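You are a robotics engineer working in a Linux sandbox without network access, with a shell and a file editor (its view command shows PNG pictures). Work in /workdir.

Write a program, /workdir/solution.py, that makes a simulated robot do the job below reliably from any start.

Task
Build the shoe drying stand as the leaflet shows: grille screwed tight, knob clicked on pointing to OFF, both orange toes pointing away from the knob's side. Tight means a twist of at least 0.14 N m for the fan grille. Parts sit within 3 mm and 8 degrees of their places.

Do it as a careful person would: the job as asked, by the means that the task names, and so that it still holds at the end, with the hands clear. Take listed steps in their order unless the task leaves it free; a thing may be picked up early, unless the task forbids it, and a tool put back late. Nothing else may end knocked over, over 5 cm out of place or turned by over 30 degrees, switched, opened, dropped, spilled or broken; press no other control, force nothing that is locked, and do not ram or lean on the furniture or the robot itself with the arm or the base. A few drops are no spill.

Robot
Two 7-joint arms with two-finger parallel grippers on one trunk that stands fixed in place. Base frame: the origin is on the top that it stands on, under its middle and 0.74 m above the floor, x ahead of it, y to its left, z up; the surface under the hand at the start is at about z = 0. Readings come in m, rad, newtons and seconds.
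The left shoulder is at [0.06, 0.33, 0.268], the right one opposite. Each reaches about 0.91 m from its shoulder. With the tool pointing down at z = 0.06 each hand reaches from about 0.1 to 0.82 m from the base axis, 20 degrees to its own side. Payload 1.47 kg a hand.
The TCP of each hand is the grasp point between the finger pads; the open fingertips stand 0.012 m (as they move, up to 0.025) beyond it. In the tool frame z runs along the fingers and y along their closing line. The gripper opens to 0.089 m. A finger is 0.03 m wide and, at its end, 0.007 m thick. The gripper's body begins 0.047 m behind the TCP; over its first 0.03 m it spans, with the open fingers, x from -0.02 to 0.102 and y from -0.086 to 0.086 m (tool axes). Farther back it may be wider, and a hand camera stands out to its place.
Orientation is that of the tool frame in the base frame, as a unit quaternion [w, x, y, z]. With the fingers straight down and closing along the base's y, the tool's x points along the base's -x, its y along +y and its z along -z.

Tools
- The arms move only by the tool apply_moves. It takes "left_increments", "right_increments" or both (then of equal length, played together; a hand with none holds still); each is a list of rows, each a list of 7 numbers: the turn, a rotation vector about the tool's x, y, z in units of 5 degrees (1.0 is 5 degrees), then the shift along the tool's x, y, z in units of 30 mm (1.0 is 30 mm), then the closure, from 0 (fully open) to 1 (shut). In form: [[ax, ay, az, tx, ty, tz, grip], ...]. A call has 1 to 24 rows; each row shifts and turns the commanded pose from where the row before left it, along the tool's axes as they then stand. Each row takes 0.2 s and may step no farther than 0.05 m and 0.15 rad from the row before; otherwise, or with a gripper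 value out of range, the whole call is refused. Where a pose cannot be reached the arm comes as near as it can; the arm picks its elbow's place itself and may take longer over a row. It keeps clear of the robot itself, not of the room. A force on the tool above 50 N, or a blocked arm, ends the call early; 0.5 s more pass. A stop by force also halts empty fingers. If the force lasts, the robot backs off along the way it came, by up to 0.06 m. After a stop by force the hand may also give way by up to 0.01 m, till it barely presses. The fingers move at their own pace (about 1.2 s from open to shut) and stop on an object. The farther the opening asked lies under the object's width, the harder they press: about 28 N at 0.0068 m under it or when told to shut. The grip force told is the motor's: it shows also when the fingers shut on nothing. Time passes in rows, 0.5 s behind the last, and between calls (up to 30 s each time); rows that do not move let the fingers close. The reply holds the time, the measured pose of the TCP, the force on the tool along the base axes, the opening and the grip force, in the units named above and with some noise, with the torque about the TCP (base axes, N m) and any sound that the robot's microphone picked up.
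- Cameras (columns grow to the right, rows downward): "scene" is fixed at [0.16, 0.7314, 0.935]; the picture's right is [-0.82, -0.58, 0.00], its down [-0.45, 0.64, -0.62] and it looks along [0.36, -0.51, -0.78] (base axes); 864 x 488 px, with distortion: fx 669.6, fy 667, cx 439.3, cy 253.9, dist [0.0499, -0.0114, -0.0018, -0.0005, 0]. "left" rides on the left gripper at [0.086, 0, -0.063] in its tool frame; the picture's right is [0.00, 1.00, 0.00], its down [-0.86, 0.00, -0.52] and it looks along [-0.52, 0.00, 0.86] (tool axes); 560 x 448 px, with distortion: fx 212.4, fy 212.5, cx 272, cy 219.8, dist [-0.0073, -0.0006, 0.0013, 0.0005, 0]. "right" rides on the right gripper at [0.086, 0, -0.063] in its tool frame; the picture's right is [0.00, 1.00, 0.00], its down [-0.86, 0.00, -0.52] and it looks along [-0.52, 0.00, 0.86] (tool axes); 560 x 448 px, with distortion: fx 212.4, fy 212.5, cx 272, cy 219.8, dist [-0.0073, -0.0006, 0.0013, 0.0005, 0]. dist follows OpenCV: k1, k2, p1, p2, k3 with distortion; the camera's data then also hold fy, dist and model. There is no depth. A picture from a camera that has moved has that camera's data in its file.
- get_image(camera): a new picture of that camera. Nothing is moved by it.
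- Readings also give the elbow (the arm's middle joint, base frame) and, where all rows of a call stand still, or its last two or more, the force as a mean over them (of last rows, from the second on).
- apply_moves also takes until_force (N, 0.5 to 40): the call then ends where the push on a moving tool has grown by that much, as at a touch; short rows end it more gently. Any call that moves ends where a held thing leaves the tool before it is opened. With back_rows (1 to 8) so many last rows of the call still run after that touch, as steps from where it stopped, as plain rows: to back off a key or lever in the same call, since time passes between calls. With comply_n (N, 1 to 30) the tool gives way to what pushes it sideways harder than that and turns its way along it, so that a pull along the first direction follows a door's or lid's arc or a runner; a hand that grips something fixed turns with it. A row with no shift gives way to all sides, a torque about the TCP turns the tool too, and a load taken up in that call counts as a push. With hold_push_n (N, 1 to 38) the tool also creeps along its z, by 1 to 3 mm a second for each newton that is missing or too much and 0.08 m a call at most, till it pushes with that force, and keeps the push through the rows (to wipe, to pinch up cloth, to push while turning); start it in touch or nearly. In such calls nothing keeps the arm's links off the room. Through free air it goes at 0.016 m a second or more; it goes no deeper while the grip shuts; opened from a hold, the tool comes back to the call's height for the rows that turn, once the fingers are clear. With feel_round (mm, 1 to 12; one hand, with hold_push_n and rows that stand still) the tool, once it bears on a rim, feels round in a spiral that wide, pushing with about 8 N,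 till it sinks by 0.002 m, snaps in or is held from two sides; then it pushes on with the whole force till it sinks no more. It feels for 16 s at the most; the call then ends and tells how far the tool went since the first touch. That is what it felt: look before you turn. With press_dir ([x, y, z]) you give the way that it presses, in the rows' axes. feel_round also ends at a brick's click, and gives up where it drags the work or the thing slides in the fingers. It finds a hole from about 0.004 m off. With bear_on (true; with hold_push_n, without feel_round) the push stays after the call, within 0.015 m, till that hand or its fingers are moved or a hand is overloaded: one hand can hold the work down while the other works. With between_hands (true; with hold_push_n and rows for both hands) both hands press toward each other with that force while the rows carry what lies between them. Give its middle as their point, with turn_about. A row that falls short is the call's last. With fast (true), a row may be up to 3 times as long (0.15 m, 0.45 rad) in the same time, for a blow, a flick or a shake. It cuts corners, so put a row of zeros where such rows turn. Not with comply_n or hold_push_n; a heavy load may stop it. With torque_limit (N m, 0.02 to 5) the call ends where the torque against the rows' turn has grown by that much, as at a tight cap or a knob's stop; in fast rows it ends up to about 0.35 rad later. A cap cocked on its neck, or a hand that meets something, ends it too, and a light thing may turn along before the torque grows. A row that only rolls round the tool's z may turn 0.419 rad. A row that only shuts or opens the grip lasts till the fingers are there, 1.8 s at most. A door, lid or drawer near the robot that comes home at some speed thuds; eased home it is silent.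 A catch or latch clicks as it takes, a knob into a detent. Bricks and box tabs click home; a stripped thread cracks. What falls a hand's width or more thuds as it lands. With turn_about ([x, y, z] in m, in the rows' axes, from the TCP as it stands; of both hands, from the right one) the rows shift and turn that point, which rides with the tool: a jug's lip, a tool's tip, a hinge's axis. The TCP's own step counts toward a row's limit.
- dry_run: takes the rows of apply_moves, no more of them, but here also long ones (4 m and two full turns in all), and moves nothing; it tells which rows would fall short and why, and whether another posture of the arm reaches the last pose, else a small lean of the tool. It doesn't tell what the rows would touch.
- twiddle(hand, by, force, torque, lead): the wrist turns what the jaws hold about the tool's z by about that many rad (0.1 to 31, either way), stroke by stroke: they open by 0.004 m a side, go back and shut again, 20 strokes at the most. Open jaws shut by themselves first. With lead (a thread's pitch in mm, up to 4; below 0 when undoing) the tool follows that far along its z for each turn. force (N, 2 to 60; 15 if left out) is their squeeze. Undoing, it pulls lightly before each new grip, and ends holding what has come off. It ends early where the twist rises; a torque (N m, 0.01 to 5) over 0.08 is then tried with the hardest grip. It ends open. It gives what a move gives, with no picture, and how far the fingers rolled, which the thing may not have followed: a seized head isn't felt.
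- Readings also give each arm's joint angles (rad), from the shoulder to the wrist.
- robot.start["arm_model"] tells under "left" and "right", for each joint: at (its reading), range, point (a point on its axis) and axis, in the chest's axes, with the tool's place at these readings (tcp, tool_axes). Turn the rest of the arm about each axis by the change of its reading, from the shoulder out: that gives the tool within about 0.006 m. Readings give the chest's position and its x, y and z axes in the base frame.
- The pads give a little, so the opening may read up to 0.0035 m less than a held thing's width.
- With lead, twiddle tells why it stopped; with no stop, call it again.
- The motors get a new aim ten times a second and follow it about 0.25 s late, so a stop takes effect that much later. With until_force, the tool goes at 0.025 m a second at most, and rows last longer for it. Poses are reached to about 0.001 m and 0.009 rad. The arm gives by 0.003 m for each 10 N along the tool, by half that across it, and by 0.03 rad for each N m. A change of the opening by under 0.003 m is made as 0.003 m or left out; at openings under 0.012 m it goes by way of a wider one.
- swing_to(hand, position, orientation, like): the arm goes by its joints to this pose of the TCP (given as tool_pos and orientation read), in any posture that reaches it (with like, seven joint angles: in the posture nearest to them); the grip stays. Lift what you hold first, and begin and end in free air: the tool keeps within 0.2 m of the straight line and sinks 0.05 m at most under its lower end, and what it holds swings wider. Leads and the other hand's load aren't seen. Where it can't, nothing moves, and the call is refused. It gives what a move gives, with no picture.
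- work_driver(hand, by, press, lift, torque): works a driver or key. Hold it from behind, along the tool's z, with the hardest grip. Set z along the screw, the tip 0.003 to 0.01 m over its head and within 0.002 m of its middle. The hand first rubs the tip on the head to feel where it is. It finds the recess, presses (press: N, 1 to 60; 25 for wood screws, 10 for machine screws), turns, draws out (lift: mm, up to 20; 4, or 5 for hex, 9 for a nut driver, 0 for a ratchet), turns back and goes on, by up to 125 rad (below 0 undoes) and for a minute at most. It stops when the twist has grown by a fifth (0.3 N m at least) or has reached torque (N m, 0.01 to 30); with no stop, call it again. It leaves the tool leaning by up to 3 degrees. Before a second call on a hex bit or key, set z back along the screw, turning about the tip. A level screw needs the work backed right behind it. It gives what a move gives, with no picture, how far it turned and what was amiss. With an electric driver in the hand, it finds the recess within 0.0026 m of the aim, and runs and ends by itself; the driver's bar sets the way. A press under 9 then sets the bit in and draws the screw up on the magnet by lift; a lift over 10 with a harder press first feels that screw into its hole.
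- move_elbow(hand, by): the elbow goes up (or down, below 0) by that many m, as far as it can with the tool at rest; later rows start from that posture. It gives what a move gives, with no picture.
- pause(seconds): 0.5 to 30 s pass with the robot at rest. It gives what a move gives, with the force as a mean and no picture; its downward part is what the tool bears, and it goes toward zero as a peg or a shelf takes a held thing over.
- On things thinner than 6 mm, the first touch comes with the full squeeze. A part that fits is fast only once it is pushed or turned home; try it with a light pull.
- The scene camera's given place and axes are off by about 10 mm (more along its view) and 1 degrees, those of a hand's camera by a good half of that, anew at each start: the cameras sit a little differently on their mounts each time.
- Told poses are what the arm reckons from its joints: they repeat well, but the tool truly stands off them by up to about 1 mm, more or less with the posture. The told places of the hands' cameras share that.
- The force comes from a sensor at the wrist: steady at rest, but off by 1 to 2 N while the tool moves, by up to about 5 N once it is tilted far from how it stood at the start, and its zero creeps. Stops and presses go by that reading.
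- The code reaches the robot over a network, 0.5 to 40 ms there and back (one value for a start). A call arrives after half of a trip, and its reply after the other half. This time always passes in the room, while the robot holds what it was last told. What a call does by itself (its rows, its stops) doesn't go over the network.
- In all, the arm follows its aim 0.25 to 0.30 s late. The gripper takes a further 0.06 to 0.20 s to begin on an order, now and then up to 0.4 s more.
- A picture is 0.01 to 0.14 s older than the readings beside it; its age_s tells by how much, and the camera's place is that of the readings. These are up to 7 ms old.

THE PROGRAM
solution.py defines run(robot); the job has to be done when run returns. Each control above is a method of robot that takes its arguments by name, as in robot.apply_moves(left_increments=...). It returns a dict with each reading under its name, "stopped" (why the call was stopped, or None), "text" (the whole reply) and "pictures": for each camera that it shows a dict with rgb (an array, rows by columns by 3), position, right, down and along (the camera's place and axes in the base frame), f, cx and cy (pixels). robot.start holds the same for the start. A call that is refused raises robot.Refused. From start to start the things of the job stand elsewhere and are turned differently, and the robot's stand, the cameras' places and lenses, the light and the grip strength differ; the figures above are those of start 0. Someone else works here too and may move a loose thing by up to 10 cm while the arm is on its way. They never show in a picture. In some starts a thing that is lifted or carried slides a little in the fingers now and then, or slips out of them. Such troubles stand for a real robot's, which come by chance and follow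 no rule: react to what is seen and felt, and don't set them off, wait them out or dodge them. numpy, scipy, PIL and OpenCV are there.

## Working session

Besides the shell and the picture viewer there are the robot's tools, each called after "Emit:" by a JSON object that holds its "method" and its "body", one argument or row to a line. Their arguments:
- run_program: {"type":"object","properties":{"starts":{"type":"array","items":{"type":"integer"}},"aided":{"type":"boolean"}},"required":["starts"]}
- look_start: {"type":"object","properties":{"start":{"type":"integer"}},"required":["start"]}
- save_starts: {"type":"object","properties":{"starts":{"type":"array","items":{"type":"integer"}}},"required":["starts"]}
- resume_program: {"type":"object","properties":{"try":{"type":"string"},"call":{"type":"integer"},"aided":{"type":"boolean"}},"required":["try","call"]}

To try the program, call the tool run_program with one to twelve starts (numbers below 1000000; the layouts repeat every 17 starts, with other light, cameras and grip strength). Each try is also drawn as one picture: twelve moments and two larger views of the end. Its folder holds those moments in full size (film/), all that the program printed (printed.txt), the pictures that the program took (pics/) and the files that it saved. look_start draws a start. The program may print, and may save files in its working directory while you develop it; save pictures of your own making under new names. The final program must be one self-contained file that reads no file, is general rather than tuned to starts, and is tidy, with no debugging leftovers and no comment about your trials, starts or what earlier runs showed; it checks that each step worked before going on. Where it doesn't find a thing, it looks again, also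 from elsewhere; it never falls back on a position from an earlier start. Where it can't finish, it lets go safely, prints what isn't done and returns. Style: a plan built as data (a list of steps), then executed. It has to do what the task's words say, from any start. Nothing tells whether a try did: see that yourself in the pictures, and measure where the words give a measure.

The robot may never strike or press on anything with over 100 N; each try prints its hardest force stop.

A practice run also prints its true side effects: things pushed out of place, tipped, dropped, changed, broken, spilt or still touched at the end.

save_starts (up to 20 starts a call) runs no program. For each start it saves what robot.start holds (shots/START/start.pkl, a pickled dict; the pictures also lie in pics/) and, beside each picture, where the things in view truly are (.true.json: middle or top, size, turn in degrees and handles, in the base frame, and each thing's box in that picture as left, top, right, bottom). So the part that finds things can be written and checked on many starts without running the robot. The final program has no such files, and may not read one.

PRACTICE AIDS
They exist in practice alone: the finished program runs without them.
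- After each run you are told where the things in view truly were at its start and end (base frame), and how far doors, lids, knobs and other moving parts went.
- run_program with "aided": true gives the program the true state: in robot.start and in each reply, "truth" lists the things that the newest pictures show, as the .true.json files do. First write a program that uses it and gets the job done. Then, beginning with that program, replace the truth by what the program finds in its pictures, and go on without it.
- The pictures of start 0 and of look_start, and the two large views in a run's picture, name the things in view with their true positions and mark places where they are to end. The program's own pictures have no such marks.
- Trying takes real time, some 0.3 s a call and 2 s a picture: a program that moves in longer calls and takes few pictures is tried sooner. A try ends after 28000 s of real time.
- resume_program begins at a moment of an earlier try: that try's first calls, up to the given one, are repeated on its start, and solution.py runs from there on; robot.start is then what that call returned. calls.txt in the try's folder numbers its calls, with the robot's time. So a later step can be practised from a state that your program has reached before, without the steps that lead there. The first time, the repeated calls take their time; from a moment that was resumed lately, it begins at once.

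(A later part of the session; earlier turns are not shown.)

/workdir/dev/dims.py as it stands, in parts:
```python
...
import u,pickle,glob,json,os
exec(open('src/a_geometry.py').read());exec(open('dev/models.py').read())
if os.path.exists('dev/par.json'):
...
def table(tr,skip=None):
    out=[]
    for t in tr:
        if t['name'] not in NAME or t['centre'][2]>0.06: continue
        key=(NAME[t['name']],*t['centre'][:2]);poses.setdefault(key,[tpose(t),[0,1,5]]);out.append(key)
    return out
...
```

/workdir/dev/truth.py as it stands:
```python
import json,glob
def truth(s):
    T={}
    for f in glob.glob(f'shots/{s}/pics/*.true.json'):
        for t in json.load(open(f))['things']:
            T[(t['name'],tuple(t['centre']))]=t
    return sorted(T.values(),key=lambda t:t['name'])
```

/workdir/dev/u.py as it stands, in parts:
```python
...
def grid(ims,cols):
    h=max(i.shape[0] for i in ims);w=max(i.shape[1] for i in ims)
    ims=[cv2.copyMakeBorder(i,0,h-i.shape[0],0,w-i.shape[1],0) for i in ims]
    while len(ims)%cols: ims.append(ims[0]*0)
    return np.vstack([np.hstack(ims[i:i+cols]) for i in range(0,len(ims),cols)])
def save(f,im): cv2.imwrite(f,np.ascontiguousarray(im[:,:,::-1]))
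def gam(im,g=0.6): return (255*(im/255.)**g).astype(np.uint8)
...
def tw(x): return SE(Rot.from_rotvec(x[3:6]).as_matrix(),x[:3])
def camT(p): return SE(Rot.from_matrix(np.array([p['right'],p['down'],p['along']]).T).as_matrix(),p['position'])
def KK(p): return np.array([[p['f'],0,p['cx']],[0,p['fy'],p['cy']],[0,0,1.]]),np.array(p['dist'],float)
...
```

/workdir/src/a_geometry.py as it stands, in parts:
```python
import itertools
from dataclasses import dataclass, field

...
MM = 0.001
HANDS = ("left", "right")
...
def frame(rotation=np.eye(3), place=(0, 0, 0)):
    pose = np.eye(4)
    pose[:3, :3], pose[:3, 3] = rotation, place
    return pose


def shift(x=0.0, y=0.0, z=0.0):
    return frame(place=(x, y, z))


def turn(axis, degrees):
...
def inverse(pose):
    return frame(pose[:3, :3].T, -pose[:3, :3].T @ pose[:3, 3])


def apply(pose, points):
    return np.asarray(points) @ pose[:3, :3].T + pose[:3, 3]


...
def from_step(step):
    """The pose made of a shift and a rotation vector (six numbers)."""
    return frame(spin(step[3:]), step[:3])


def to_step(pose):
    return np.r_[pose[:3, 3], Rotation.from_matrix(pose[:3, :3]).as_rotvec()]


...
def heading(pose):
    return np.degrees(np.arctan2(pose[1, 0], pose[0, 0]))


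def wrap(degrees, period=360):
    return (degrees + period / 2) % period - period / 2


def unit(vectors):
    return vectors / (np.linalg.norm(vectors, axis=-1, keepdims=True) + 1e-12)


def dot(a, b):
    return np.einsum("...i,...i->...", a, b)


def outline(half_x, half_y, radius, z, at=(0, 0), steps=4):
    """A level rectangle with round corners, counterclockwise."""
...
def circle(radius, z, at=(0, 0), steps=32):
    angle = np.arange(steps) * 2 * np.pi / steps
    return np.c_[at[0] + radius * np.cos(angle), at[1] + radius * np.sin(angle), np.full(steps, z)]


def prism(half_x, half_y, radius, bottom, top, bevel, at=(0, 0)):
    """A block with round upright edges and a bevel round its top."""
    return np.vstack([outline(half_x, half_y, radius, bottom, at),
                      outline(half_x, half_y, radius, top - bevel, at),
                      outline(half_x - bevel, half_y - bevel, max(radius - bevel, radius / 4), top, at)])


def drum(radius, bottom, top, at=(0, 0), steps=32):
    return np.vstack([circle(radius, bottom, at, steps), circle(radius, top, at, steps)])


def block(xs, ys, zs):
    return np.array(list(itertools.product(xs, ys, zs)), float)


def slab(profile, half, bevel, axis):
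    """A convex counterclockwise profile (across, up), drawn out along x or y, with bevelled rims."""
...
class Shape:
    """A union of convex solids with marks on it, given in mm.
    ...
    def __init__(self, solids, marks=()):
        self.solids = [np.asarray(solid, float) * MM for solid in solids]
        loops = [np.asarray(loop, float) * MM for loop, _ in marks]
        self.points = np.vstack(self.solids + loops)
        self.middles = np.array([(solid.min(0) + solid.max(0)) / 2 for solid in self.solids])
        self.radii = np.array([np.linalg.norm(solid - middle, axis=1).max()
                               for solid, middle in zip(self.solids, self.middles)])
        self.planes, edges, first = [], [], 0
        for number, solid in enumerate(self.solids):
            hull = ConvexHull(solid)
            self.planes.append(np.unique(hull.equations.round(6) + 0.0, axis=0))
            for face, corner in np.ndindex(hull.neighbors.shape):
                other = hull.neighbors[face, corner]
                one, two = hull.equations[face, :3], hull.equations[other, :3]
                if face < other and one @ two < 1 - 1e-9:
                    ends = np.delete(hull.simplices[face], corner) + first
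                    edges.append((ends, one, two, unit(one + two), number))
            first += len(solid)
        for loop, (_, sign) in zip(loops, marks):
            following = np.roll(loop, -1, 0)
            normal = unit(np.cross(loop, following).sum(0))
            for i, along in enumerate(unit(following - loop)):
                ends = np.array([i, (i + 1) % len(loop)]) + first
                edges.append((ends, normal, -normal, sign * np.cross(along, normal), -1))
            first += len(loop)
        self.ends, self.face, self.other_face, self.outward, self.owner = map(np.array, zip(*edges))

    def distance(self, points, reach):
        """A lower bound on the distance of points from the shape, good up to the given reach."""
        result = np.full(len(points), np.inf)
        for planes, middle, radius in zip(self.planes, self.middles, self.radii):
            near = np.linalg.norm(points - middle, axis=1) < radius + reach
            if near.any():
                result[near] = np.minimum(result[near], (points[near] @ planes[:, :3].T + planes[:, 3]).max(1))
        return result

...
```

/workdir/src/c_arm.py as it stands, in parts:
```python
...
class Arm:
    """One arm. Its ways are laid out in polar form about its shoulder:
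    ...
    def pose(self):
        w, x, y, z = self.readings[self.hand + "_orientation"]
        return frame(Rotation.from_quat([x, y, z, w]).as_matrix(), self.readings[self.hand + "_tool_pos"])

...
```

View /workdir/pics/m.jpg

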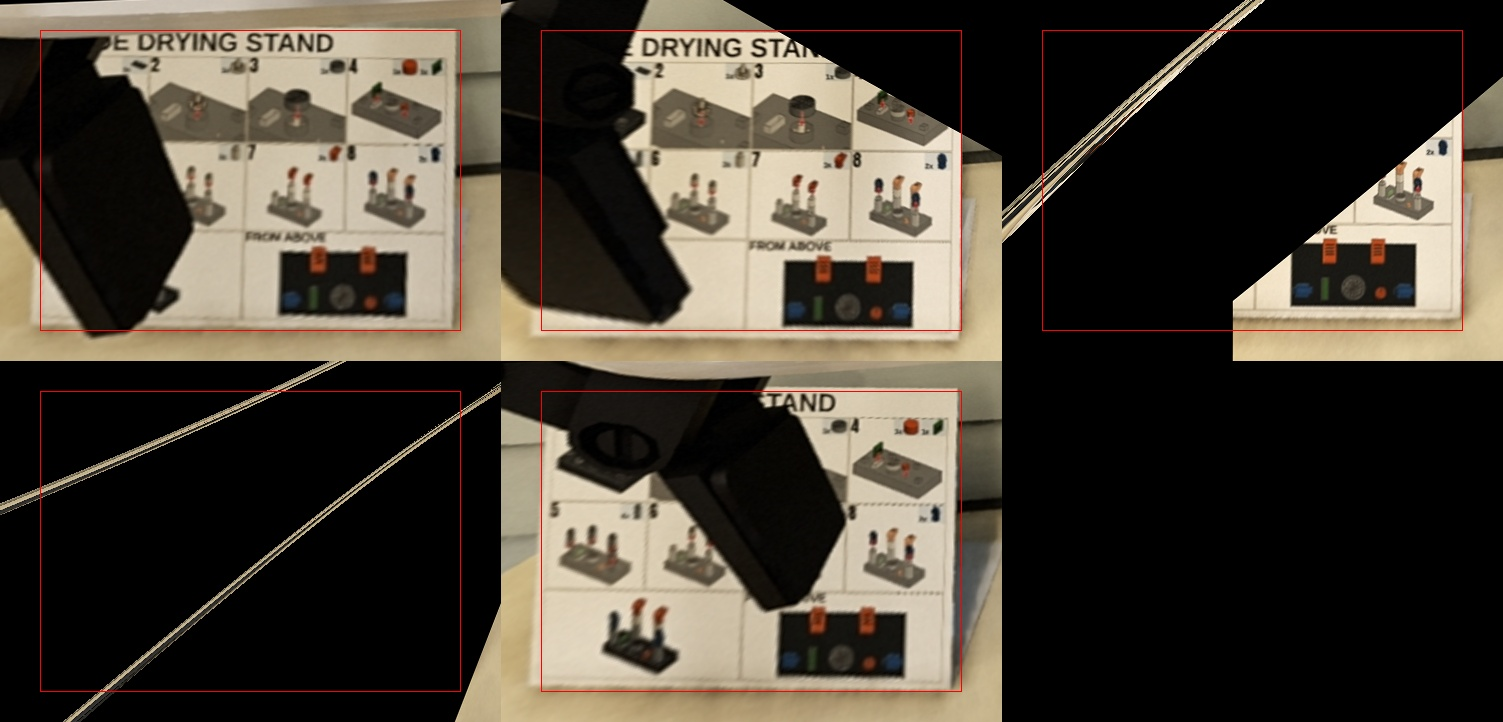

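```bash
cd /workdir; python - <<'E'
s=open('src/a_geometry.py').read()
i=s.index('    def distance(self, points, reach):')
s=s[:i]+'''    @functools.cached_property
    def cloud(self):
        """Points all over the surface, closer together on small solids."""
        points = []
        for solid, radius in zip(self.solids, self.radii):
            spacing = np.clip(radius / 7, 0.004, 0.012)
            for corners in solid[ConvexHull(solid).simplices]:
                count = int(np.ptp(corners, axis=0).max() / spacing) + 1
                shares = np.array([(i, j, count - i - j) for i in range(count + 1) for j in range(count + 1 - i)])
                points.append(shares @ corners / count)
        points = np.vstack(points)
        return points[np.unique((points / 0.003).round(), axis=0, return_index=True)[1]]

    def distance(self, points):
        """A lower bound on the distance of each point from the shape; below zero within it."""
        return np.min([(points @ planes[:, :3].T + planes[:, 3]).max(1) for planes in self.planes], axis=0)

    def hits(self, eyes, rays, swell=0.0):
        """Where each ray enters each solid, in lengths of the ray (inf for a miss)."""
        eyes, rays = np.broadcast_arrays(eyes, rays)
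        result = np.full((len(self.solids), len(rays)), np.inf)
        to_middles = self.middles[:, None] - eyes
        ahead = np.maximum(dot(to_middles, unit(rays)), 0)
        near = dot(to_middles, to_middles) - ahead ** 2 < (self.radii[:, None] + swell) ** 2
        for number in np.flatnonzero(near.any(1)):
            normals, offsets = self.planes[number][:, :3].T, self.planes[number][:, 3]
            rate = rays[near[number]] @ normals + 1e-12
            at = (swell - eyes[near[number]] @ normals - offsets) / rate
            enter = np.where(rate < 0, at, 0).max(1)
            leave = np.where(rate > 0, at, np.inf).min(1)
            result[number, near[number]] = np.where(enter < leave, enter, np.inf)
        return result
'''
s=s.replace('import itertools\n','import functools\nimport itertools\n')
s=s.replace('''        self.planes, edges, first = [], [], 0
''','''        self.middle = (self.points.min(0) + self.points.max(0)) / 2
        self.radius = np.linalg.norm(self.points - self.middle, axis=1).max()
        self.planes, edges, first = [], [], 0
''')
open('src/a_geometry.py','w').write(s)
E
cat > src/b_kit.py <<'E'


# ---------------------------------------------------------------- the kit (sizes in mm)

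@dataclass(eq=False)
class Kind:
    """A kind of thing. Its frame has its origin under the middle of its foot."""
    name: str
    shape: Shape
    colour: str
    period: int = 360       # the turn after which it is the same again; 0 if it is round
    pinches: tuple = ()     # (closing axis, point between the pads, width); the first one is for mounting
    topples: tuple = ()     # turns that bring it into the other poses in which it can lie


@dataclass(eq=False)
class Thing:
    kind: Kind
    pose: np.ndarray

    @property
    def middle(self):
        return apply(self.pose, self.kind.shape.middle)


DECK = 52
REAR, FRONT = [(-62, 45.8), (62, 45.8)], [(-130, -40.5), (130, -40.5)]
HOUSING, SLOT, SHAFT = (0, -32.4), (-71.8, -36.7), (69.8, -45.6)


def base_shape():
    solids = [prism(160, 80, 7, 0, 51.6, 4), drum(27, DECK, 78, HOUSING), prism(9.9, 28.6, 1, DECK, 72.7, 0.3, SLOT),
              drum(3, DECK, 63.7, SHAFT, 12)] + [prism(13.5, 13.5, 4, DECK, 68, 1.5, at) for at in REAR + FRONT]
    marks = [(outline(9.6, 9.6, 2, 68, at), 1) for at in REAR + FRONT]
    marks += [(circle(23.2, 78, HOUSING), 1), (circle(2.5, 74.4, HOUSING, 12), -1), (circle(2.7, 63.7, SHAFT, 12), -1),
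              (outline(9.9, 28.6, 0.3, 72.7, SLOT, 2), -1), (outline(7.6, 26.3, 0.3, 72.7, SLOT, 2), 1)]
    return Shape(solids, marks)


def duct_shape(body):
    return Shape([prism(17, 17, 5.5, 0, body, 0.7), prism(13.4, 13.4, 3.5, body, body + 16, 3)],
                 [(outline(9.5, 9.5, 3, body + 16), 1)])


def nozzle_shape():
    toe = [(-17, 26), (16.6, 26), (45.5, 46.5), (43.5, 58.2), (-6.1, 57.8), (-16.2, 45.1)]
    return Shape([prism(17, 17, 5.5, 0, 26, 0.7), slab(toe, 17, 1.9, "x")],
                 [(outline(11, 1.5, 0.2, 58.1, (0, 5.5 + 8 * i), 2), 1) for i in range(4)])


def both_faces(across, up, half, axis):
    """A dark upright rectangle on two opposite faces."""
    loop = np.array([(half, across[i], up[j]) for i, j in [(0, 0), (1, 0), (1, 1), (0, 1)]], float)
    return [(apply(turn("z", angle + (90 if axis == "y" else 0)), loop), 1) for angle in (0, 180)]


def paddle_shape():
    edge = [(15.7, 26), (25.3, 50.5), (17.7, 73.5), (9, 80)]
    blade = slab(edge + [(-x, z) for x, z in edge[::-1]], 8, 2.4, "y")
    slots = [mark for x in (-10, 0, 10) for mark in both_faces((x - 1.5, x + 1.5), (41.5, 66.5), 8, "y")]
    return Shape([prism(17, 17, 5.5, 0, 25, 0.7), blade], slots)


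def leaflet_shape():
    lean = turn("x", 62)
    sheet = apply(lean, block((-210, 210), (0, 300), (-2, 0)))
    return Shape([sheet, block((-200, 200), (4, 193), (0, 2))],
                 [(apply(lean, outline(65, 32, 0.1, 0, (97, 45), 2)), 1)])


@functools.lru_cache(maxsize=None)
def hand_shape(opening):
    """The gripper with its linkage, camera and wrist, in the tool's frame."""
    y = opening / 2
    tip = np.sqrt(55 ** 2 - (y - 9) ** 2) - 30
    solids = [block((-20, 20), (-56, 56), (-47, -150)), block((-60, 38), (-45, 45), (-100, -160)),
              drum(46, -290, -160, steps=12)]
    for side in (1, -1):
        solids += [block((-15, 15), (side * y, side * (y + 7)), (tip, tip - 10)),
                   block((-16, 16), (side * y, side * (y + 13)), (tip - 7, tip - 42)),
                   np.vstack([block((-12, 12), (side * (y + 1), side * (y + 18)), (tip - 38,)),
                              block((-12, 12), (side * (y + 26),), (tip - 50,)),
                              block((-12, 12), (side * 10, side * (y + 42)), (tip - 70, tip - 78))])]
    return Shape(solids)


BASE = Kind("base", base_shape(), "black", 360)
LEAFLET = Kind("leaflet", leaflet_shape(), "white", 360)
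FAN = Kind("fan wheel", Shape([drum(21, 0, 1.4), drum(20.2, 1.4, 14), drum(7, 14, 34)],
                              [(circle(2.8, 34, steps=12), 1)]), "pale", 0)
GRILLE = Kind("grille", Shape([drum(30, 0, 22)], [(circle(26.5 - 3 * i, 22), (-1) ** i) for i in range(6)]), "grey", 0)
KNOB = Kind("knob", Shape([drum(14, 0, 18)], [(outline(1.3, 4.6, 0.1, 18, (0, 7.5), 2), -1)]), "orange", 360)
FILTER = Kind("filter", Shape([prism(6, 25, 1.2, 0, 46, 1.5)], both_faces((-20.4, 20.4), (13.6, 32.3), 6, "x")),
              "green", 180)
LONG_DUCT = Kind("long duct", duct_shape(80), "grey", 90)
SHORT_DUCT = Kind("short duct", duct_shape(55), "white", 90)
NOZZLE = Kind("nozzle", nozzle_shape(), "orange", 360)
PADDLE = Kind("paddle", paddle_shape(), "blue", 180)
E
cat > src/d_sight.py <<'E'


# ---------------------------------------------------------------- fitting shapes to pictures

ON_TOP = np.array([0.02, 0.02, 0, 0, 0, 0.5])      # how far a pose may be off: shifts (m) and turns (rad)
MOUNT_DOUBT = np.array([0.008] * 3 + [0.012] * 3)


class View:
    """One picture of a hand's camera. `mounts` holds each camera's error of place, as far as it is known."""

    def __init__(self, picture, arm, mounts):
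        axes = np.array([picture["right"], picture["down"], picture["along"]]).T
        self.told = frame(Rotation.from_matrix(axes).as_matrix(), picture["position"])
        self.hand, self.mounts = arm.hand, mounts
        self.gripper = Thing(Kind("hand", hand_shape(round(arm.opening / MM)), "black"), arm.pose)
        self.focal = np.array([picture["f"], picture.get("fy", picture["f"])])
        self.centre = np.array([picture["cx"], picture["cy"]])
        self.lens = np.array(picture.get("dist", np.zeros(5)))
        self.rgb = cv2.GaussianBlur(np.asarray(picture["rgb"], np.float32), (0, 0), 0.6)
        red, green, blue = cv2.split(self.rgb)
        self.channels = cv2.merge([(red + green + blue) / 3, red - green, (red + green) / 2 - blue])
        self.size = np.array(self.rgb.shape[1::-1])

    @property
    def camera(self):
        return self.told @ self.mounts[self.hand]

    def project(self, points):
        """The pixels of points, and whether they lie within the picture."""
        camera = self.camera
        local = (points - camera[:3, 3]) @ camera[:3, :3]
        x, y = np.moveaxis(np.clip(local[..., :2] / np.maximum(local[..., 2:], 1e-3), -2, 2), -1, 0)
        k1, k2, p1, p2, k3 = self.lens
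        square = x * x + y * y
        swell = 1 + square * (k1 + square * (k2 + square * k3))
        bent = np.stack([x * swell + 2 * p1 * x * y + p2 * (square + 2 * x * x),
                         y * swell + 2 * p2 * x * y + p1 * (square + 2 * y * y)], -1)
        pixels = self.centre + self.focal * bent
        return pixels, (local[..., 2] > 0.03) & ((pixels > 6) & (pixels < self.size - 7)).all(-1)

    def unhidden(self, points, blockers):
        eye = self.camera[:3, 3]
        rays = points - eye
        directions, result = unit(rays), np.ones(len(points), bool)
        for thing in [self.gripper, *blockers]:
            shape, to_middle = thing.kind.shape, thing.middle - eye
            if (to_middle @ to_middle - np.maximum(directions @ to_middle, 0) ** 2 < shape.radius ** 2).any():
                result &= shape.hits(apply(inverse(thing.pose), eye), rays @ thing.pose[:3, :3], 0.0015).min(0) > 1
        return result

    def sees(self, points, blockers):
        points = np.atleast_2d(points)
        return self.project(points)[1] & self.unhidden(points, blockers)

    def pixel_size(self, point):
        camera = self.camera
        return max((point - camera[:3, 3]) @ camera[:3, 2], 0.03) / self.focal[0]

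    def contour(self, thing, blockers, spacing=2.0):
        """Points on the thing's outline and marks that should show, their outward normals in the picture,
        and whether they belong to a mark."""
        shape = thing.kind.shape
        eye = apply(inverse(thing.pose), self.camera[:3, 3])
        starts, ends = shape.points[shape.ends.T]
        toward = unit(starts - eye)
        facing, other_facing = dot(shape.face, toward), dot(shape.other_face, toward)
        edges = np.flatnonzero(np.where(shape.owner < 0, facing < -0.3, facing * other_facing < 0))
        lengths = np.linalg.norm(toward[edges] - unit(ends[edges] - eye), axis=1) * self.focal[0]
        way = np.r_[0, np.cumsum(lengths)]
        steps = np.arange(spacing / 2, way[-1], spacing)
        index = np.searchsorted(way, steps) - 1
        edges, share = edges[index], (steps - way[index]) / lengths[index]
        along, outward, owner = (ends - starts)[edges], shape.outward[edges], shape.owner[edges]
        local, marked = starts[edges] + along * share[:, None], owner < 0

        entries = shape.hits(eye, local + outward * 0.0006 * ~marked[:, None] - eye)
        entries[owner[~marked], np.flatnonzero(~marked)] = np.inf
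        depth = (1 - entries.min(0, initial=np.inf)) * np.linalg.norm(local - eye, axis=1)
        points = apply(thing.pose, local)
        (pixels, onward, outer), inside = self.project(
            apply(thing.pose, np.stack([local, local + unit(along) * 1e-4, local + outward * 1e-4])))
        normals = unit(onward - pixels)[:, ::-1] * [1, -1]
        normals *= np.sign(dot(normals, outer - pixels))[:, None]
        shown = inside[0] & np.where(marked, depth < 0.006, np.isinf(depth))
        shown[shown] = self.unhidden(points[shown], [other for other in blockers if other is not thing])
        return points[shown], normals[shown], marked[shown]

    def edges_near(self, points, normals, marked, reach):
        """How far along its normal the best edge lies from each point (pixels), and how strong it is."""
        pixels = self.project(points)[0]
        offsets = np.arange(-reach - 1, reach + 1.01, 0.25)
        lines = pixels[:, None] + normals[:, None] * offsets[:, None]
        tangents = normals[:, None, ::-1] * [-1, 1]
        profiles = sum(cv2.remap(self.channels, (lines + side * tangents).astype(np.float32), None, cv2.INTER_CUBIC,
                                 borderMode=cv2.BORDER_REPLICATE) for side in (-1, 0, 1)) / 3
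        slopes, offsets = (profiles[:, 6:] - profiles[:, :-6]) / 1.5, offsets[4:-4]
        slopes = np.where(marked[:, None], np.maximum(slopes[..., 0], 0), np.linalg.norm(slopes, axis=2))
        before, here, after = slopes[:, :-2], slopes[:, 1:-1], slopes[:, 2:]
        peaks = here * ((here > before) & (here >= after))
        best = np.arange(len(points)), (peaks * np.exp(-0.5 * (offsets / (0.6 * reach)) ** 2)).argmax(1)
        fine = 0.125 * (before - after)[best] / np.minimum((before - 2 * here + after)[best], -1e-6)
        return offsets[best[1]] + np.clip(fine, -0.25, 0.25), peaks[best]

    def evidence(self, thing, blockers, reach):
        """Offsets of the picture's edges from the thing's, their weights, and the change of each
        offset with a shift of its point."""
        points, normals, marked = self.contour(thing, blockers, max(2.0, reach / 2))
        if len(points) < 6:
            return np.zeros(0), np.zeros(0), np.zeros((0, 3)), np.zeros((0, 3))
        offsets, strengths = self.edges_near(points, normals, marked, reach)
        camera = self.camera
        local = (points - camera[:3, 3]) @ camera[:3, :3]
        rates = np.c_[normals, -dot(normals, local[:, :2]) / local[:, 2]] * self.focal[0] / local[:, 2:]
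        return offsets, np.clip((strengths - 1.5) / 8, 0, 1), points, rates @ camera[:3, :3].T


def leverage(points, rates, pivot):
    return np.c_[rates @ pivot[:3, :3], np.cross(points - pivot[:3, 3], rates) @ pivot[:3, :3]]


def fit(things, views, blockers, reaches, doubt=ON_TOP, pivot=None, calibrate=False):
    """Move the things till their edges lie on those in the pictures, looking ever less far for these.
    With `calibrate`, the cameras' mounts are corrected too."""
    count = len(things) + len(HANDS)
    doubts = np.concatenate([doubt] * len(things) + [MOUNT_DOUBT * calibrate] * len(HANDS))
    free, moved = np.flatnonzero(doubts), np.zeros(6 * count)
    for reach in reaches:
        matrix, pull = np.zeros((6 * count, 6 * count)), np.zeros(6 * count)
        pivots = [shift(*thing.pose[:3, 3]) if pivot is None else pivot for thing in things]
        for (number, thing), view in itertools.product(enumerate(things), views):
            offsets, weights, points, rates = view.evidence(thing, blockers, reach)
            weights = weights / (1 + (4 * offsets / reach) ** 2)
            columns = np.r_[6 * number + np.arange(6), 6 * (len(things) + HANDS.index(view.hand)) + np.arange(6)]
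            slopes = np.c_[leverage(points, rates, pivots[number]), -leverage(points, rates, view.camera)]
            matrix[np.ix_(columns, columns)] += slopes.T @ (slopes * weights[:, None])
            pull[columns] += slopes.T @ (offsets * weights)
        stiffness, step = 4 / doubts[free] ** 2, np.zeros(6 * count)
        step[free] = np.linalg.solve(matrix[np.ix_(free, free)] + np.diag(stiffness),
                                     pull[free] - stiffness * moved[free])
        moved += step
        for thing, about, change in zip(things, pivots, step.reshape(-1, 6)):
            thing.pose = about @ from_step(change) @ inverse(about) @ thing.pose
        if calibrate:
            for hand, change in zip(HANDS, step.reshape(-1, 6)[len(things):]):
                views[0].mounts[hand] = views[0].mounts[hand] @ from_step(change)
E
cat > dev/lib.py <<'E'
import sys,glob,pickle,json,time,os;sys.path.insert(0,'/workdir/dev')
import u
from truth import truth
for _f in sorted(glob.glob('/workdir/src/*.py')): exec(compile(open(_f).read(),_f,'exec'))
np.set_printoptions(suppress=True,precision=2,linewidth=170)
KIND={'drying stand base':BASE,'long air duct':LONG_DUCT,'short air duct':SHORT_DUCT,'shoe nozzle':NOZZLE,'glove paddle':PADDLE,'odor filter':FILTER,'timer knob':KNOB,'fan grille':GRILLE,'fan wheel':FAN}
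def true_things(s):
    return [Thing(KIND[t['name']],shift(*t['centre'][:2])@turn('z',t['yaw'])@shift(0,-0.0145 if t['name']=='shoe nozzle' else 0)) for t in truth(s%17)]
def load_survey(s,mounts=None):
    d=glob.glob(f'/workdir/runs/01[012]_start{s}')[0];L=pickle.load(open(d+'/log.pkl','rb'));st=L[0]['start']
    fs=[f for f in sorted(glob.glob(d+'/pics/*.png')) if not f.split('/')[-1].startswith('000') and 'scene' not in f]
    mounts=mounts or {h:np.eye(4) for h in HANDS};V=[]
    for f,l in zip(fs,[l for l in L if l['tag']=='view']):
        V.append(View({**l['pic'],'rgb':cv2.imread(f)[:,:,::-1]},Arm(None,l['hand'],{**st,**l['read']}),mounts))
    return V
def draw(v,things,z=2,g=0.8):
    im=cv2.resize(u.gam(v.rgb.clip(0,255),g),None,fx=z,fy=z,interpolation=cv2.INTER_CUBIC)
    for t in things:
        o,w,p,_=v.evidence(t,things,3)
        for q,oo,ww in zip(v.project(p)[0],o,w): cv2.circle(im,tuple(int(x) for x in (q+.5)*z),1 if z>1 else 0,(0,255,0) if abs(oo)<1 and ww>.1 else (255,0,0),-1)
    return im
def perr(a,b):
    p=a.kind.period;return np.r_[(a.pose[:2,3]-b.pose[:2,3])*1000,wrap(heading(a.pose)-heading(b.pose),p) if p else 0]
E
cat > dev/t_cal.py <<'E'
exec(open('/workdir/dev/lib.py').read())
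out={};E={}
for s in range(17,34):
    V=load_survey(s);T=true_things(s);T0=true_things(s);t=time.time()
    fit(T[:1],V,T,(12,10,8,6,4),calibrate=True,doubt=np.array([.002,.002,0,0,0,.02]));fit(T,V,T,(4,3,2.5,2,2),calibrate=True)
    e=np.array([perr(a,b) for a,b in zip(T,T0)]);m=V[0].mounts
    print(s,f'{time.time()-t:.1f}s',(to_step(m['left'])*1000).round(1),(to_step(m['right'])*1000).round(1),'mean',e[:,:2].mean(0),'rms',np.sqrt((e[:,:2]**2).mean()).round(2),'max',np.abs(e[:,:2]).max().round(1))
    for a,x in zip(T,e): E.setdefault(a.kind.name,[]).append(np.r_[turn('z',-heading(a.pose))[:2,:2]@x[:2],x[2]])
    out[s]=(m,[a.pose for a in T])
for k,v in E.items(): v=np.array(v);print(k,v.mean(0),v.std(0),np.abs(v).max(0))
pickle.dump(out,open('/workdir/dev/ref.pkl','wb'))
E
python dev/t_cal.py
```

```text
17 1.3s [-1.7  0.2  0.2  1.7 -1.4  2.4] [ 1.5 -2.4 -6.8  3.2  9.9 16.6] mean [ 1.   -0.41] rms 1.52 max 3.3
18 1.2s [  0.9   2.4   8.1  -2.7   2.6 -15.5] [ 4.3  2.9 -3.3 -7.1  0.1  1.7] mean [-0.37 -0.35] rms 0.57 max 1.4
19 1.2s [ 1.   1.7 10.6  4.   3.2 -4.3] [-3.6  0.6  4.6 -4.4 -0.5  6.5] mean [ 0.05 -0.81] rms 0.71 max 1.5
20 1.2s [ -8.8   1.1  -2.8   1.8  -0.4 -10.8] [ 6.  -1.9  3.8 -0.8 -7.2  8. ] mean [-0.22 -0.19] rms 0.7 max 1.6
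21 1.1s [-2.9 -1.8  8.3 -1.6 -0.5 -0.7] [-4.2  2.1 -8.6 -0.6 -8.3 -0. ] mean [0.49 0.24] rms 0.82 max 2.5
22 1.2s [  4.6   3.6   3.9  -0.9  -3.1 -10.8] [ -3.1   3.6   1.   -3.4 -14.1  -3.3] mean [-0.18  0.61] rms 0.6 max 1.3
23 1.2s [  6.7  -1.    3.4  -0.9 -13.8  -0.1] [-2.6 -4.2  2.6 -4.9 -2.1  2.9] mean [0.3  0.14] rms 0.56 max 1.3
24 1.2s [ -3.4   5.9   2.6  -2.4 -11.8   5.9] [ -1.7   2.3  -2.2  -1.3 -11.   -1. ] mean [0.27 0.  ] rms 0.71 max 1.8
25 1.2s [ 1.3  6.5  4.7  1.5 -8.3  0.6] [-0.9  6.2  0.2 -7.7  9.9  5.2] mean [0.51 0.03] rms 0.73 max 1.5
26 1.2s [ 1.   2.6 -5.9 -4.6 -3.2 -0.2] [ -7.3  -5.1   3.2 -13.   -2.5  -0.2] mean [-0.59  0.3 ] rms 1.04 max 2.4
27 1.2s [  0.3   0.1   0.5  -0.7 -13.8   2.6] [-5.3  0.6  8.7 -8.1  7.3  7.8] mean [ 0.02 -0.73] rms 0.67 max 1.3
28 1.1s [-1.2 -1.9 -8.3  1.9  9.4 -4.5] [  3.3   4.   -3.5  -2.6  -3.1 -12.2] mean [ 0.2  -1.49] rms 1.2 max 2.8
29 1.1s [ 5.5 -5.2 13.2  0.9  1.5 -1.6] [ 1.7  1.2 -0.3  5.6 -7.9  1.8] mean [0.91 0.75] rms 1.06 max 2.5
30 1.1s [-3.4  2.3 11.1  1.9  8.5 -9.2] [-1.2  0.1  9.8 -7.7 -6.7 12.8] mean [-0.43 -0.06] rms 0.51 max 1.5
31 1.1s [ 7.7  5.2 -4.9 -3.6 -5.6 -0.2] [-2.3 -3.1  9.1  4.4  8.4 -2.3] mean [0.06 0.32] rms 0.62 max 1.3
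32 1.2s [ 1.4 -6.3 -6.7 -3.  -1.   1.1] [-4.2 -3.2 -4.1 -5.7  1.3 -4.6] mean [0.54 0.21] rms 0.56 max 1.4
33 1.2s [ -3.3   5.8   2.3 -11.4   3.5   2.1] [-0.   3.4  0.9  8.8 -5.5  1.4] mean [ 1.6 -0.3] rms 1.33 max 3.2
base [-0.15  0.3  -0.09] [0.73 0.92 0.27] [1.7  2.04 0.67]
grille [ 0.11 -0.01  0.  ] [0.57 0.69 0.  ] [1.11 1.41 0.  ]
fan wheel [ 0.3  -0.24  0.  ] [0.8 1.2 0. ] [1.89 4.03 0.  ]
paddle [-0.28 -0.33 -0.24] [1.02 0.9  0.74] [2.86 2.47 1.81]
long duct [ 0.14 -0.11 -0.09] [0.96 0.71 1.06] [3.21 1.7  3.03]
filter [-0.13  0.29 -0.16] [0.72 0.82 0.41] [1.52 2.01 1.  ]
nozzle [-0.28  0.14 -0.03] [0.98 0.61 0.61] [2.89 1.39 2.08]
short duct [-0.16  0.1   0.35] [0.71 0.79 0.82] [1.67 1.83 1.85]
knob [-0.32 -0.16 -0.3 ] [0.95 0.87 1.8 ] [2.26 1.8  3.02]
```

```bash
cd /workdir; cat > dev/t_col.py <<'E'
exec(open('/workdir/dev/lib.py').read())
ref=pickle.load(open('dev/ref.pkl','rb'));D={}
rng=np.random.default_rng(0)
for s in range(17,34):
    V=load_survey(s,ref[s][0]);T=true_things(s)
    for t,p in zip(T,ref[s][1]): t.pose=p
    G=np.c_[rng.uniform(.25,.65,400),rng.uniform(-.35,.35,400),np.zeros(400)];row=[]
    for h in HANDS:
        Vs=[v for v in V if v.hand==h];pix=[]
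        for v in Vs:
            uv=v.project(G[v.sees(G,T)])[0].astype(int);pix.append(v.rgb[uv[:,1],uv[:,0]])
        tab=np.median(np.vstack(pix),0);row+=[tab.round(),[int(np.median(p.mean(1))) for p in pix]]
        D.setdefault('table',[]).append(np.vstack(pix)/tab)
        for v in Vs:
            for t in T:
                sh=t.kind.shape;c=sh.cloud[rng.integers(len(sh.cloud),size=40)];P=apply(t.pose,sh.middle+(c-sh.middle)*.6)
                P=P[v.sees(P,[o for o in T if o is not t])]
                uv=v.project(P)[0].round().astype(int);D.setdefault(t.kind.name,[]).append((v.rgb[uv[:,1],uv[:,0]]+4)/(tab+4))
    if s%3==0: print(s,*row)
for k,v in D.items():
    v=np.vstack(v);L=np.log(v);f=np.c_[v.mean(1),L[:,0]-L[:,1],L[:,2]-(L[:,0]+L[:,1])/2]
    print(f'{k:11s}',*[np.percentile(f[:,i],[3,15,50,85,97]) for i in range(3)])
E
python dev/t_col.py
```

```text
18 [191. 177. 135.] [162, 197, 160, 172, 167, 171, 158] [206. 187. 141.] [172, 176, 189, 186, 179, 173, 165]
21 [205. 186. 149.] [192, 169, 178, 178, 189, 177, 171] [200. 180. 142.] [176, 180, 183, 171, 168, 173, 170]
24 [181. 164. 122.] [141, 157, 162, 157, 160, 155, 163] [198. 178. 132.] [164, 164, 157, 171, 175, 175, 173]
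27 [201. 185. 145.] [182, 183, 185, 170, 177, 174, 173] [191. 182. 146.] [165, 167, 178, 169, 177, 181, 169]
30 [224. 209. 177.] [205, 198, 207, 206, 207, 198, 201] [203. 187. 158.] [192, 198, 173, 182, 179, 198, 164]
33 [189. 176. 141.] [161, 174, 169, 171, 168, 169, 164] [194. 176. 140.] [174, 168, 165, 170, 182, 178, 155]
table       [0.64 0.86 1.   1.1  1.17] [-0.02 -0.01  0.    0.02  0.06] [-0.13 -0.05  0.    0.03  0.06]
base        [0.03 0.07 0.17 0.26 0.49] [-0.23 -0.16 -0.11 -0.05  0.02] [0.01 0.14 0.24 0.32 0.42]
grille      [0.28 0.42 0.58 0.74 0.88] [-0.12 -0.1  -0.08 -0.05 -0.02] [0.09 0.17 0.23 0.27 0.31]
fan wheel   [0.22 0.31 0.48 0.89 1.18] [-0.06 -0.05 -0.01  0.03  0.07] [-0.14 -0.02  0.09  0.18  0.22]
paddle      [0.13 0.18 0.29 0.47 0.61] [-1.05 -0.87 -0.69 -0.51 -0.36] [0.63 0.81 1.   1.19 1.35]
long duct   [0.04 0.36 0.5  0.65 0.79] [-0.14 -0.09 -0.06 -0.02  0.03] [-0.07  0.05  0.15  0.24  0.32]
filter      [0.1  0.15 0.33 0.51 0.63] [-0.69 -0.62 -0.44 -0.1   0.03] [-0.74 -0.56 -0.34 -0.22 -0.15]
nozzle      [0.21 0.31 0.45 0.61 0.7 ] [0.52 0.62 0.77 0.91 1.04] [-1.84 -1.6  -1.2  -0.83 -0.61]
short duct  [0.04 0.54 0.82 1.03 1.18] [-0.08 -0.04 -0.01  0.03  0.08] [-0.15 -0.03  0.07  0.16  0.23]
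knob        [0.27 0.48 0.59 0.71 0.91] [0.29 0.51 0.64 0.76 0.96] [-1.72 -1.18 -0.87 -0.56 -0.18]
```

```bash
cd /workdir; python - <<'E'
s=open('src/d_sight.py').read()
a=s.index('class View:');b=s.index('    def unhidden(')
s=s[:a]+'''@dataclass(eq=False)
class Camera:
    """What is learnt about a hand's camera: the error of its told place, and how the table looks to it."""
    correction: np.ndarray = field(default_factory=lambda: np.eye(4))
    table_colour: np.ndarray = None


class View:
    """One picture of a hand's camera, freed of the lens's distortion."""

    def __init__(self, picture, arm, camera):
        axes = np.array([picture["right"], picture["down"], picture["along"]]).T
        self.told = frame(Rotation.from_matrix(axes).as_matrix(), picture["position"])
        self.camera = camera
        self.gripper = Thing(Kind("hand", hand_shape(round(arm.opening / MM)), "black"), arm.pose)
        self.focal = picture["f"]
        self.lens = np.array([[self.focal, 0, picture["cx"]], [0, picture.get("fy", self.focal), picture["cy"]],
                              [0, 0, 1]])
        self.size = picture["rgb"].shape[1::-1]
        maps = cv2.initUndistortRectifyMap(self.lens, np.array(picture.get("dist", np.zeros(5))), None, self.lens,
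                                           self.size, cv2.CV_32FC1)
        smooth = cv2.GaussianBlur(np.asarray(picture["rgb"], np.float32), (0, 0), 0.6)
        self.rgb = cv2.remap(smooth, *maps, cv2.INTER_CUBIC, borderMode=cv2.BORDER_REPLICATE).clip(0, 255)
        red, green, blue = cv2.split(self.rgb)
        self.channels = cv2.merge([(red + green + blue) / 3, red - green, (red + green) / 2 - blue])

    @property
    def pose(self):
        return self.told @ self.camera.correction

    @functools.cached_property
    def colours(self):
        """For each named colour, a picture of where it is seen; all are judged against the table's."""
        relative = (self.rgb + 4) / (self.camera.table_colour + 4)
        red, green, blue = cv2.split(np.log(relative))
        light, redness, blueness = relative.mean(2), red - green, blue - (red + green) / 2
        rough = cv2.morphologyEx(light, cv2.MORPH_GRADIENT, np.ones((5, 5))) > 0.12
        neutral = (abs(redness) < 0.2) & (blueness > -0.25) & (blueness < 0.5)
        bare = neutral & (light > 0.6) & (blueness < 0.07) & ~rough
        masks = {"bare": bare, "black": light < 0.33, "white": neutral & (light > 0.55) & ~bare,
                 "grey": neutral & (light > 0.25) & (light < 0.85) & (blueness > 0.04),
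                 "pale": neutral & (light > 0.15) & ~bare, "paper": neutral & (light > 0.8) & (blueness > 0.04),
                 "orange": redness > 0.35, "blue": (blueness > 0.55) & (redness < -0.25),
                 "green": (redness < -0.2) & (blueness < -0.1)}
        return {name: mask.astype(np.uint8) for name, mask in masks.items()}

    def project(self, points):
        """The pixels of points, and whether they lie within the picture."""
        local = apply(inverse(self.pose), points) @ self.lens.T
        pixels = local[..., :2] / np.maximum(local[..., 2:], 0.005)
        return pixels, (local[..., 2] > 0.03) & ((pixels > 6) & (pixels < np.array(self.size) - 7)).all(-1)

    def uncovered(self, things):
        """A picture of where neither these things nor the gripper are seen."""
        mask = np.ones(self.size[::-1], np.uint8)
        for thing in [self.gripper, *things]:
            for solid in thing.kind.shape.solids:
                points = apply(thing.pose, solid)
                if apply(inverse(self.pose), points)[:, 2].min() > 0.005:
                    cv2.fillConvexPoly(mask, cv2.convexHull(self.project(points)[0].round().astype(np.int32)), 0)
        return cv2.erode(mask, np.ones((3, 3)))

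'''+s[b:]
s=s.replace('self.camera[:3, 3]','self.pose[:3, 3]').replace('self.focal[0]','self.focal')
s=s.replace('''    def pixel_size(self, point):
        camera = self.camera
        return max((point - camera[:3, 3]) @ camera[:3, 2], 0.03) / self.focal
''','''    def pixel_size(self, point):
        return np.linalg.norm(point - self.pose[:3, 3]) / self.focal
''')
s=s.replace('''        camera = self.camera
        local = (points - camera[:3, 3]) @ camera[:3, :3]
        rates''','''        local = apply(inverse(self.pose), points)
        rates''').replace('rates @ camera[:3, :3].T','rates @ self.pose[:3, :3].T')
a=s.index('def fit(')
s=s[:a]+'''def fit(things, views, blockers, reaches, doubt=ON_TOP, pivot=None, calibrate=False):
    """Move the things till their edges lie on those in the pictures, looking ever less far for these.
    With `calibrate`, the cameras' places are corrected too."""
    cameras = list(dict.fromkeys(view.camera for view in views))
    doubts = np.concatenate([doubt] * len(things) + [CAMERA_DOUBT * calibrate] * len(cameras))
    free, moved = np.flatnonzero(doubts), np.zeros(len(doubts))
    for reach in reaches:
        matrix, pull, step = np.zeros((len(doubts), len(doubts))), np.zeros(len(doubts)), np.zeros(len(doubts))
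        pivots = [shift(*thing.pose[:3, 3]) if pivot is None else pivot for thing in things]
        for (number, thing), view in itertools.product(enumerate(things), views):
            offsets, weights, points, rates = view.evidence(thing, blockers, reach)
            weights = weights / (1 + (4 * offsets / reach) ** 2)
            columns = np.r_[6 * number + np.arange(6), 6 * (len(things) + cameras.index(view.camera)) + np.arange(6)]
            slopes = np.c_[leverage(points, rates, pivots[number]), -leverage(points, rates, view.pose)]
            matrix[np.ix_(columns, columns)] += slopes.T @ (slopes * weights[:, None])
            pull[columns] += slopes.T @ (offsets * weights)
        stiffness = 4 / doubts[free] ** 2
        step[free] = np.linalg.solve(matrix[np.ix_(free, free)] + np.diag(stiffness),
                                     pull[free] - stiffness * moved[free])
        moved += step
        changes = [from_step(change) for change in step.reshape(-1, 6)]
        for thing, about, change in zip(things, pivots, changes):
            thing.pose = about @ change @ inverse(about) @ thing.pose
        for camera, change in zip(cameras, changes[len(things):]):
            camera.correction = camera.correction @ change


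def support(thing, views, blockers):
    """The share of the thing's edges that the pictures bear out, and on how many points that rests."""
    found = [view.evidence(thing, blockers, 2.5) for view in views]
    votes = np.concatenate([np.minimum(2 * weights, 1) * np.exp(-(offsets / 1.1) ** 2) for offsets, weights, *_ in found]
                           + [np.zeros(0)])
    return votes.sum() / (len(votes) + 3), len(votes)


# ---------------------------------------------------------------- searching

def probes(kind, rest):
    """Points that should show a certain colour when the thing lies so: (point, colour, weight)."""
    shape = kind.shape
    cloud = shape.cloud[:: max(1, len(shape.cloud) // 60)]
    result = [(point, kind.colour, 1 / len(cloud)) for point in apply(rest, cloud + (shape.middle - cloud) * 0.25)]
    result += [(apply(rest, np.array(point) * MM), colour, 0.5 / len(kind.spots)) for point, colour in kind.spots]
    around = circle(1, 0, steps=16)
    extent = (apply(rest, shape.points) @ around.T)
    rim = apply(rest, shape.points)[extent.argmax(0)] * [1, 1, 0] + around * (0.012 + shape.radius / 10)
    return result + [(point, "bare", 0.4 / len(rim)) for point in rim]


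class Volume:
    """What several pictures say about the colour of each point above an area of the table."""

    def __init__(self, views, known, area, cell):
        self.views, self.cell, self.corner = views, cell, np.array(area[0], float)
        self.counts = tuple(int(n) for n in np.ceil((np.array(area[1]) - self.corner) / cell))
        self.masks = [view.uncovered(known) for view in views]
        self.layers = {}

    def layer(self, height, colour):
        key = round(height / self.cell / 2), colour
        if key not in self.layers:
            cells = np.array([[0, self.cell, self.corner[0]], [self.cell, 0, self.corner[1]],
                              [0, 0, key[0] * self.cell * 2], [0, 0, 1]])
            rows, columns = np.ogrid[:self.counts[0], :self.counts[1]]
            votes, weights = 0.1, 0.4
            for view, mask in zip(self.views, self.masks):
                mapping = view.lens @ inverse(view.pose)[:3] @ cells
                depth = (mapping[2, 0] * columns + mapping[2, 1] * rows + mapping[2, 2]).astype(np.float32)
                seen = cv2.warpPerspective(mask * (1 + view.colours[colour]), mapping, self.counts[::-1],
                                           flags=cv2.WARP_INVERSE_MAP | cv2.INTER_NEAREST)
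                weight = (seen > 0) * (depth > 0.03) * np.minimum(0.2 / (depth * depth + 1e-4), 2)
                votes, weights = votes + weight * (seen > 1), weights + weight
            self.layers[key] = votes / weights
        return self.layers[key]

    def likely_poses(self, kind, rest, count):
        """The poses in which the colours fit best, with a score up to 1."""
        points = probes(kind, rest)
        period = kind.period if rest[2, 2] > 0.99 else 360
        yaws = np.arange(0, period or 1, np.clip(np.degrees(1.5 * self.cell / kind.shape.radius), 5, 15))
        scores = np.zeros((len(yaws), *self.counts), np.float32)
        margin = int(2 * kind.shape.radius / self.cell) + 8
        for point, colour, weight in points:
            layer = np.pad(self.layer(point[2], colour) * weight, margin)
            for score, yaw in zip(scores, yaws):
                i, j = (apply(turn("z", yaw), point)[:2] / self.cell).round().astype(int) + margin
                score += layer[i:i + self.counts[0], j:j + self.counts[1]]
        best = scores.max(0) / sum(weight for *_, weight in points)
        peaks = np.argwhere(best == ndimage.maximum_filter(best, 7))
        peaks = sorted(map(tuple, peaks), key=lambda peak: -best[peak])[:count]
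        return [(best[i, j], shift(*(self.corner + np.array([i, j]) * self.cell))
                 @ turn("z", yaws[scores[:, i, j].argmax()]) @ rest) for i, j in peaks]
'''
s=s.replace('MOUNT_DOUBT','CAMERA_DOUBT')
open('src/d_sight.py','w').write(s)
s=open('src/b_kit.py').read()
s=s.replace("    pinches: tuple","    spots: tuple = ()       # (point, colour) where it has another colour\n    pinches: tuple")
s=s.replace('LEAFLET = Kind("leaflet", leaflet_shape(), "white", 360)','''LEAFLET = Kind("leaflet", leaflet_shape(), "paper", 360,
               [(apply(turn("x", 62), (x, y, 0)), colour) for x, y, colour in
                [(45, 60, "black"), (97, 62, "black"), (150, 60, "black"), (80, 25, "black"), (-150, 205, "black"),
                 (10, 45, "paper"), (185, 45, "paper"), (140, 90, "paper"), (-25, 45, "paper")]])''')
s=s.replace('duct_shape(80), "grey", 90)','duct_shape(80), "grey", 90, [((0, 0, 96), "black")])').replace('duct_shape(55), "white", 90)','duct_shape(55), "white", 90, [((0, 0, 71), "black")])')
s=s.replace('"pale", 0)','"pale", 0, [((4, 0, 34), "white"), ((-4, 0, 34), "white")])')
s=s.replace('''    return Shape([sheet, block((-200, 200), (4, 193), (0, 2))],
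                 [(apply(lean, outline(65, 32, 0.1, 0, (97, 45), 2)), 1)])''','''    return Shape([sheet], [(apply(lean, outline(65, 32, 0.1, 0, (97, 45), 2)), 1)])''')
open('src/b_kit.py','w').write(s)
s=open('dev/lib.py').read()
s=s.replace("mounts=mounts or {h:np.eye(4) for h in HANDS};V=[]","C={h:Camera(mounts[h].copy() if mounts else np.eye(4)) for h in HANDS};V=[]").replace("l['read']}),mounts))\n","l['read']}),C[l['hand']]))\n    for c in C.values(): c.table_colour=np.median(np.vstack([v.rgb[:220:4,::4].reshape(-1,3) for v in V if v.camera is c]),0)\n")
open('dev/lib.py','w').write(s)
E
cat > dev/t_seed.py <<'E'
exec(open('/workdir/dev/lib.py').read())
ref=pickle.load(open('dev/ref.pkl','rb'))
for s in range(17,34):
    t0=time.time();V=load_survey(s);T=true_things(s);t1=time.time()
    vol=Volume(V,[],((0,-.8),(1.1,.9)),.010)
    b=vol.likely_poses(BASE,np.eye(4),2);l=vol.likely_poses(LEAFLET,np.eye(4),2)
    e=perr(Thing(BASE,b[0][1]),T[0]);e[2]=wrap(e[2],180)
    print(s,f'{t1-t0:.1f} {time.time()-t1:.1f}s',V[0].camera.table_colour.round(),'base',[round(float(x[0]),2) for x in b],e,'leaflet',[(round(float(x[0]),2),*x[1][:2,3].round(2).tolist(),round(heading(x[1]))) for x in l])
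E
python dev/t_seed.py
```

```text
17 0.2 0.4s [174. 161. 130.] base [0.8, 0.8] [26. 36. 22.] leaflet [(0.66, 0.2, -0.32, -70), (0.65, 0.21, -0.27, -75)]
18 0.3 0.3s [183. 169. 128.] base [0.88, 0.63] [ 6. -6.  1.] leaflet [(0.7, 0.26, 0.2, -95), (0.69, 0.72, 0.34, -95)]
19 0.2 0.3s [194. 182. 145.] base [0.89, 0.69] [14.  5. -2.] leaflet [(0.68, 0.82, 0.3, -95), (0.65, 0.24, -0.21, -75)]
20 0.2 0.3s [192. 173. 135.] base [0.73, 0.73] [20. 60.  0.] leaflet [(0.73, 0.2, -0.18, -90), (0.69, 0.69, 0.37, -100)]
21 0.2 0.3s [198. 178. 141.] base [0.86, 0.7] [22.  9. 22.] leaflet [(0.71, 0.25, -0.27, -85), (0.64, 0.83, 0.28, -95)]
22 0.2 0.3s [184. 172. 140.] base [0.86, 0.64] [ 3.  8. -1.] leaflet [(0.67, 0.24, -0.18, -75), (0.67, 0.2, -0.04, -90)]
23 0.2 0.3s [156. 146. 112.] base [0.87, 0.87] [18.  5.  3.] leaflet [(0.67, 0.86, 0.34, -95), (0.59, 0.23, -0.06, -90)]
24 0.2 0.3s [178. 162. 122.] base [0.89, 0.64] [ 5. -8. 12.] leaflet [(0.68, 0.46, 0.45, -160), (0.68, 0.79, 0.07, -140)]
25 0.2 0.3s [208. 186. 144.] base [0.88, 0.66] [ 3.  4. 16.] leaflet [(0.65, 0.86, 0.27, -95), (0.63, 0.92, 0.32, 55)]
26 0.3 0.3s [169. 163. 131.] base [0.83, 0.71] [  9. -10.   3.] leaflet [(0.71, 0.76, 0.31, -95), (0.65, 0.22, 0.04, -95)]
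27 0.2 0.3s [194. 177. 138.] base [0.88, 0.66] [  4. -13.   9.] leaflet [(0.63, 0.81, 0.34, -95), (0.62, 0.24, -0.02, -90)]
28 0.2 0.3s [187. 173. 137.] base [0.9, 0.65] [ -2. -16.   2.] leaflet [(0.7, 0.71, 0.34, -95), (0.62, 0.84, 0.29, 145)]
29 0.2 0.3s [183. 164. 125.] base [0.87, 0.82] [-12.  -2.   6.] leaflet [(0.64, 0.89, 0.2, 90), (0.6, 0.78, 0.18, -80)]
30 0.2 0.3s [218. 204. 170.] base [0.86, 0.62] [  7. -20.   7.] leaflet [(0.51, 0.34, -0.27, -80), (0.49, 0.31, -0.14, -80)]
31 0.2 0.3s [191. 175. 143.] base [0.87, 0.72] [17. -6. -1.] leaflet [(0.52, 0.27, 0.03, -90), (0.52, 1.04, 0.37, 85)]
32 0.2 0.3s [178. 161. 127.] base [0.85, 0.61] [19. -0. 24.] leaflet [(0.7, 0.23, -0.25, -80), (0.69, 0.45, -0.4, 10)]
33 0.2 0.3s [182. 168. 134.] base [0.86, 0.64] [ -5. -10. -20.] leaflet [(0.69, 0.29, 0.5, 155), (0.68, 0.33, 0.48, 155)]
```

```bash
cd /workdir; cat > dev/t_cls.py <<'E'
exec(open('/workdir/dev/lib.py').read())
out=[]
for s,i in eval(sys.argv[1]):
    v=load_survey(s)[i];c=v.colours;im=np.zeros(v.rgb.shape,np.uint8)
    for k,col in [('pale',(90,60,90)),('bare',(150,130,60)),('white',(200,200,255)),('grey',(120,120,120)),('paper',(255,255,255)),('black',(0,0,60)),('orange',(255,100,0)),('blue',(0,80,255)),('green',(0,200,0))]: im[c[k]>0]=col
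    im[v.uncovered([])==0]//=3
    out+=[v.rgb.astype(np.uint8),im]
u.save('pics/m.jpg',u.grid(out,4))
E
python dev/t_cls.py "[(17,0),(30,6),(31,5),(32,0),(33,6),(29,12)]"
```

```text
(no output)
```

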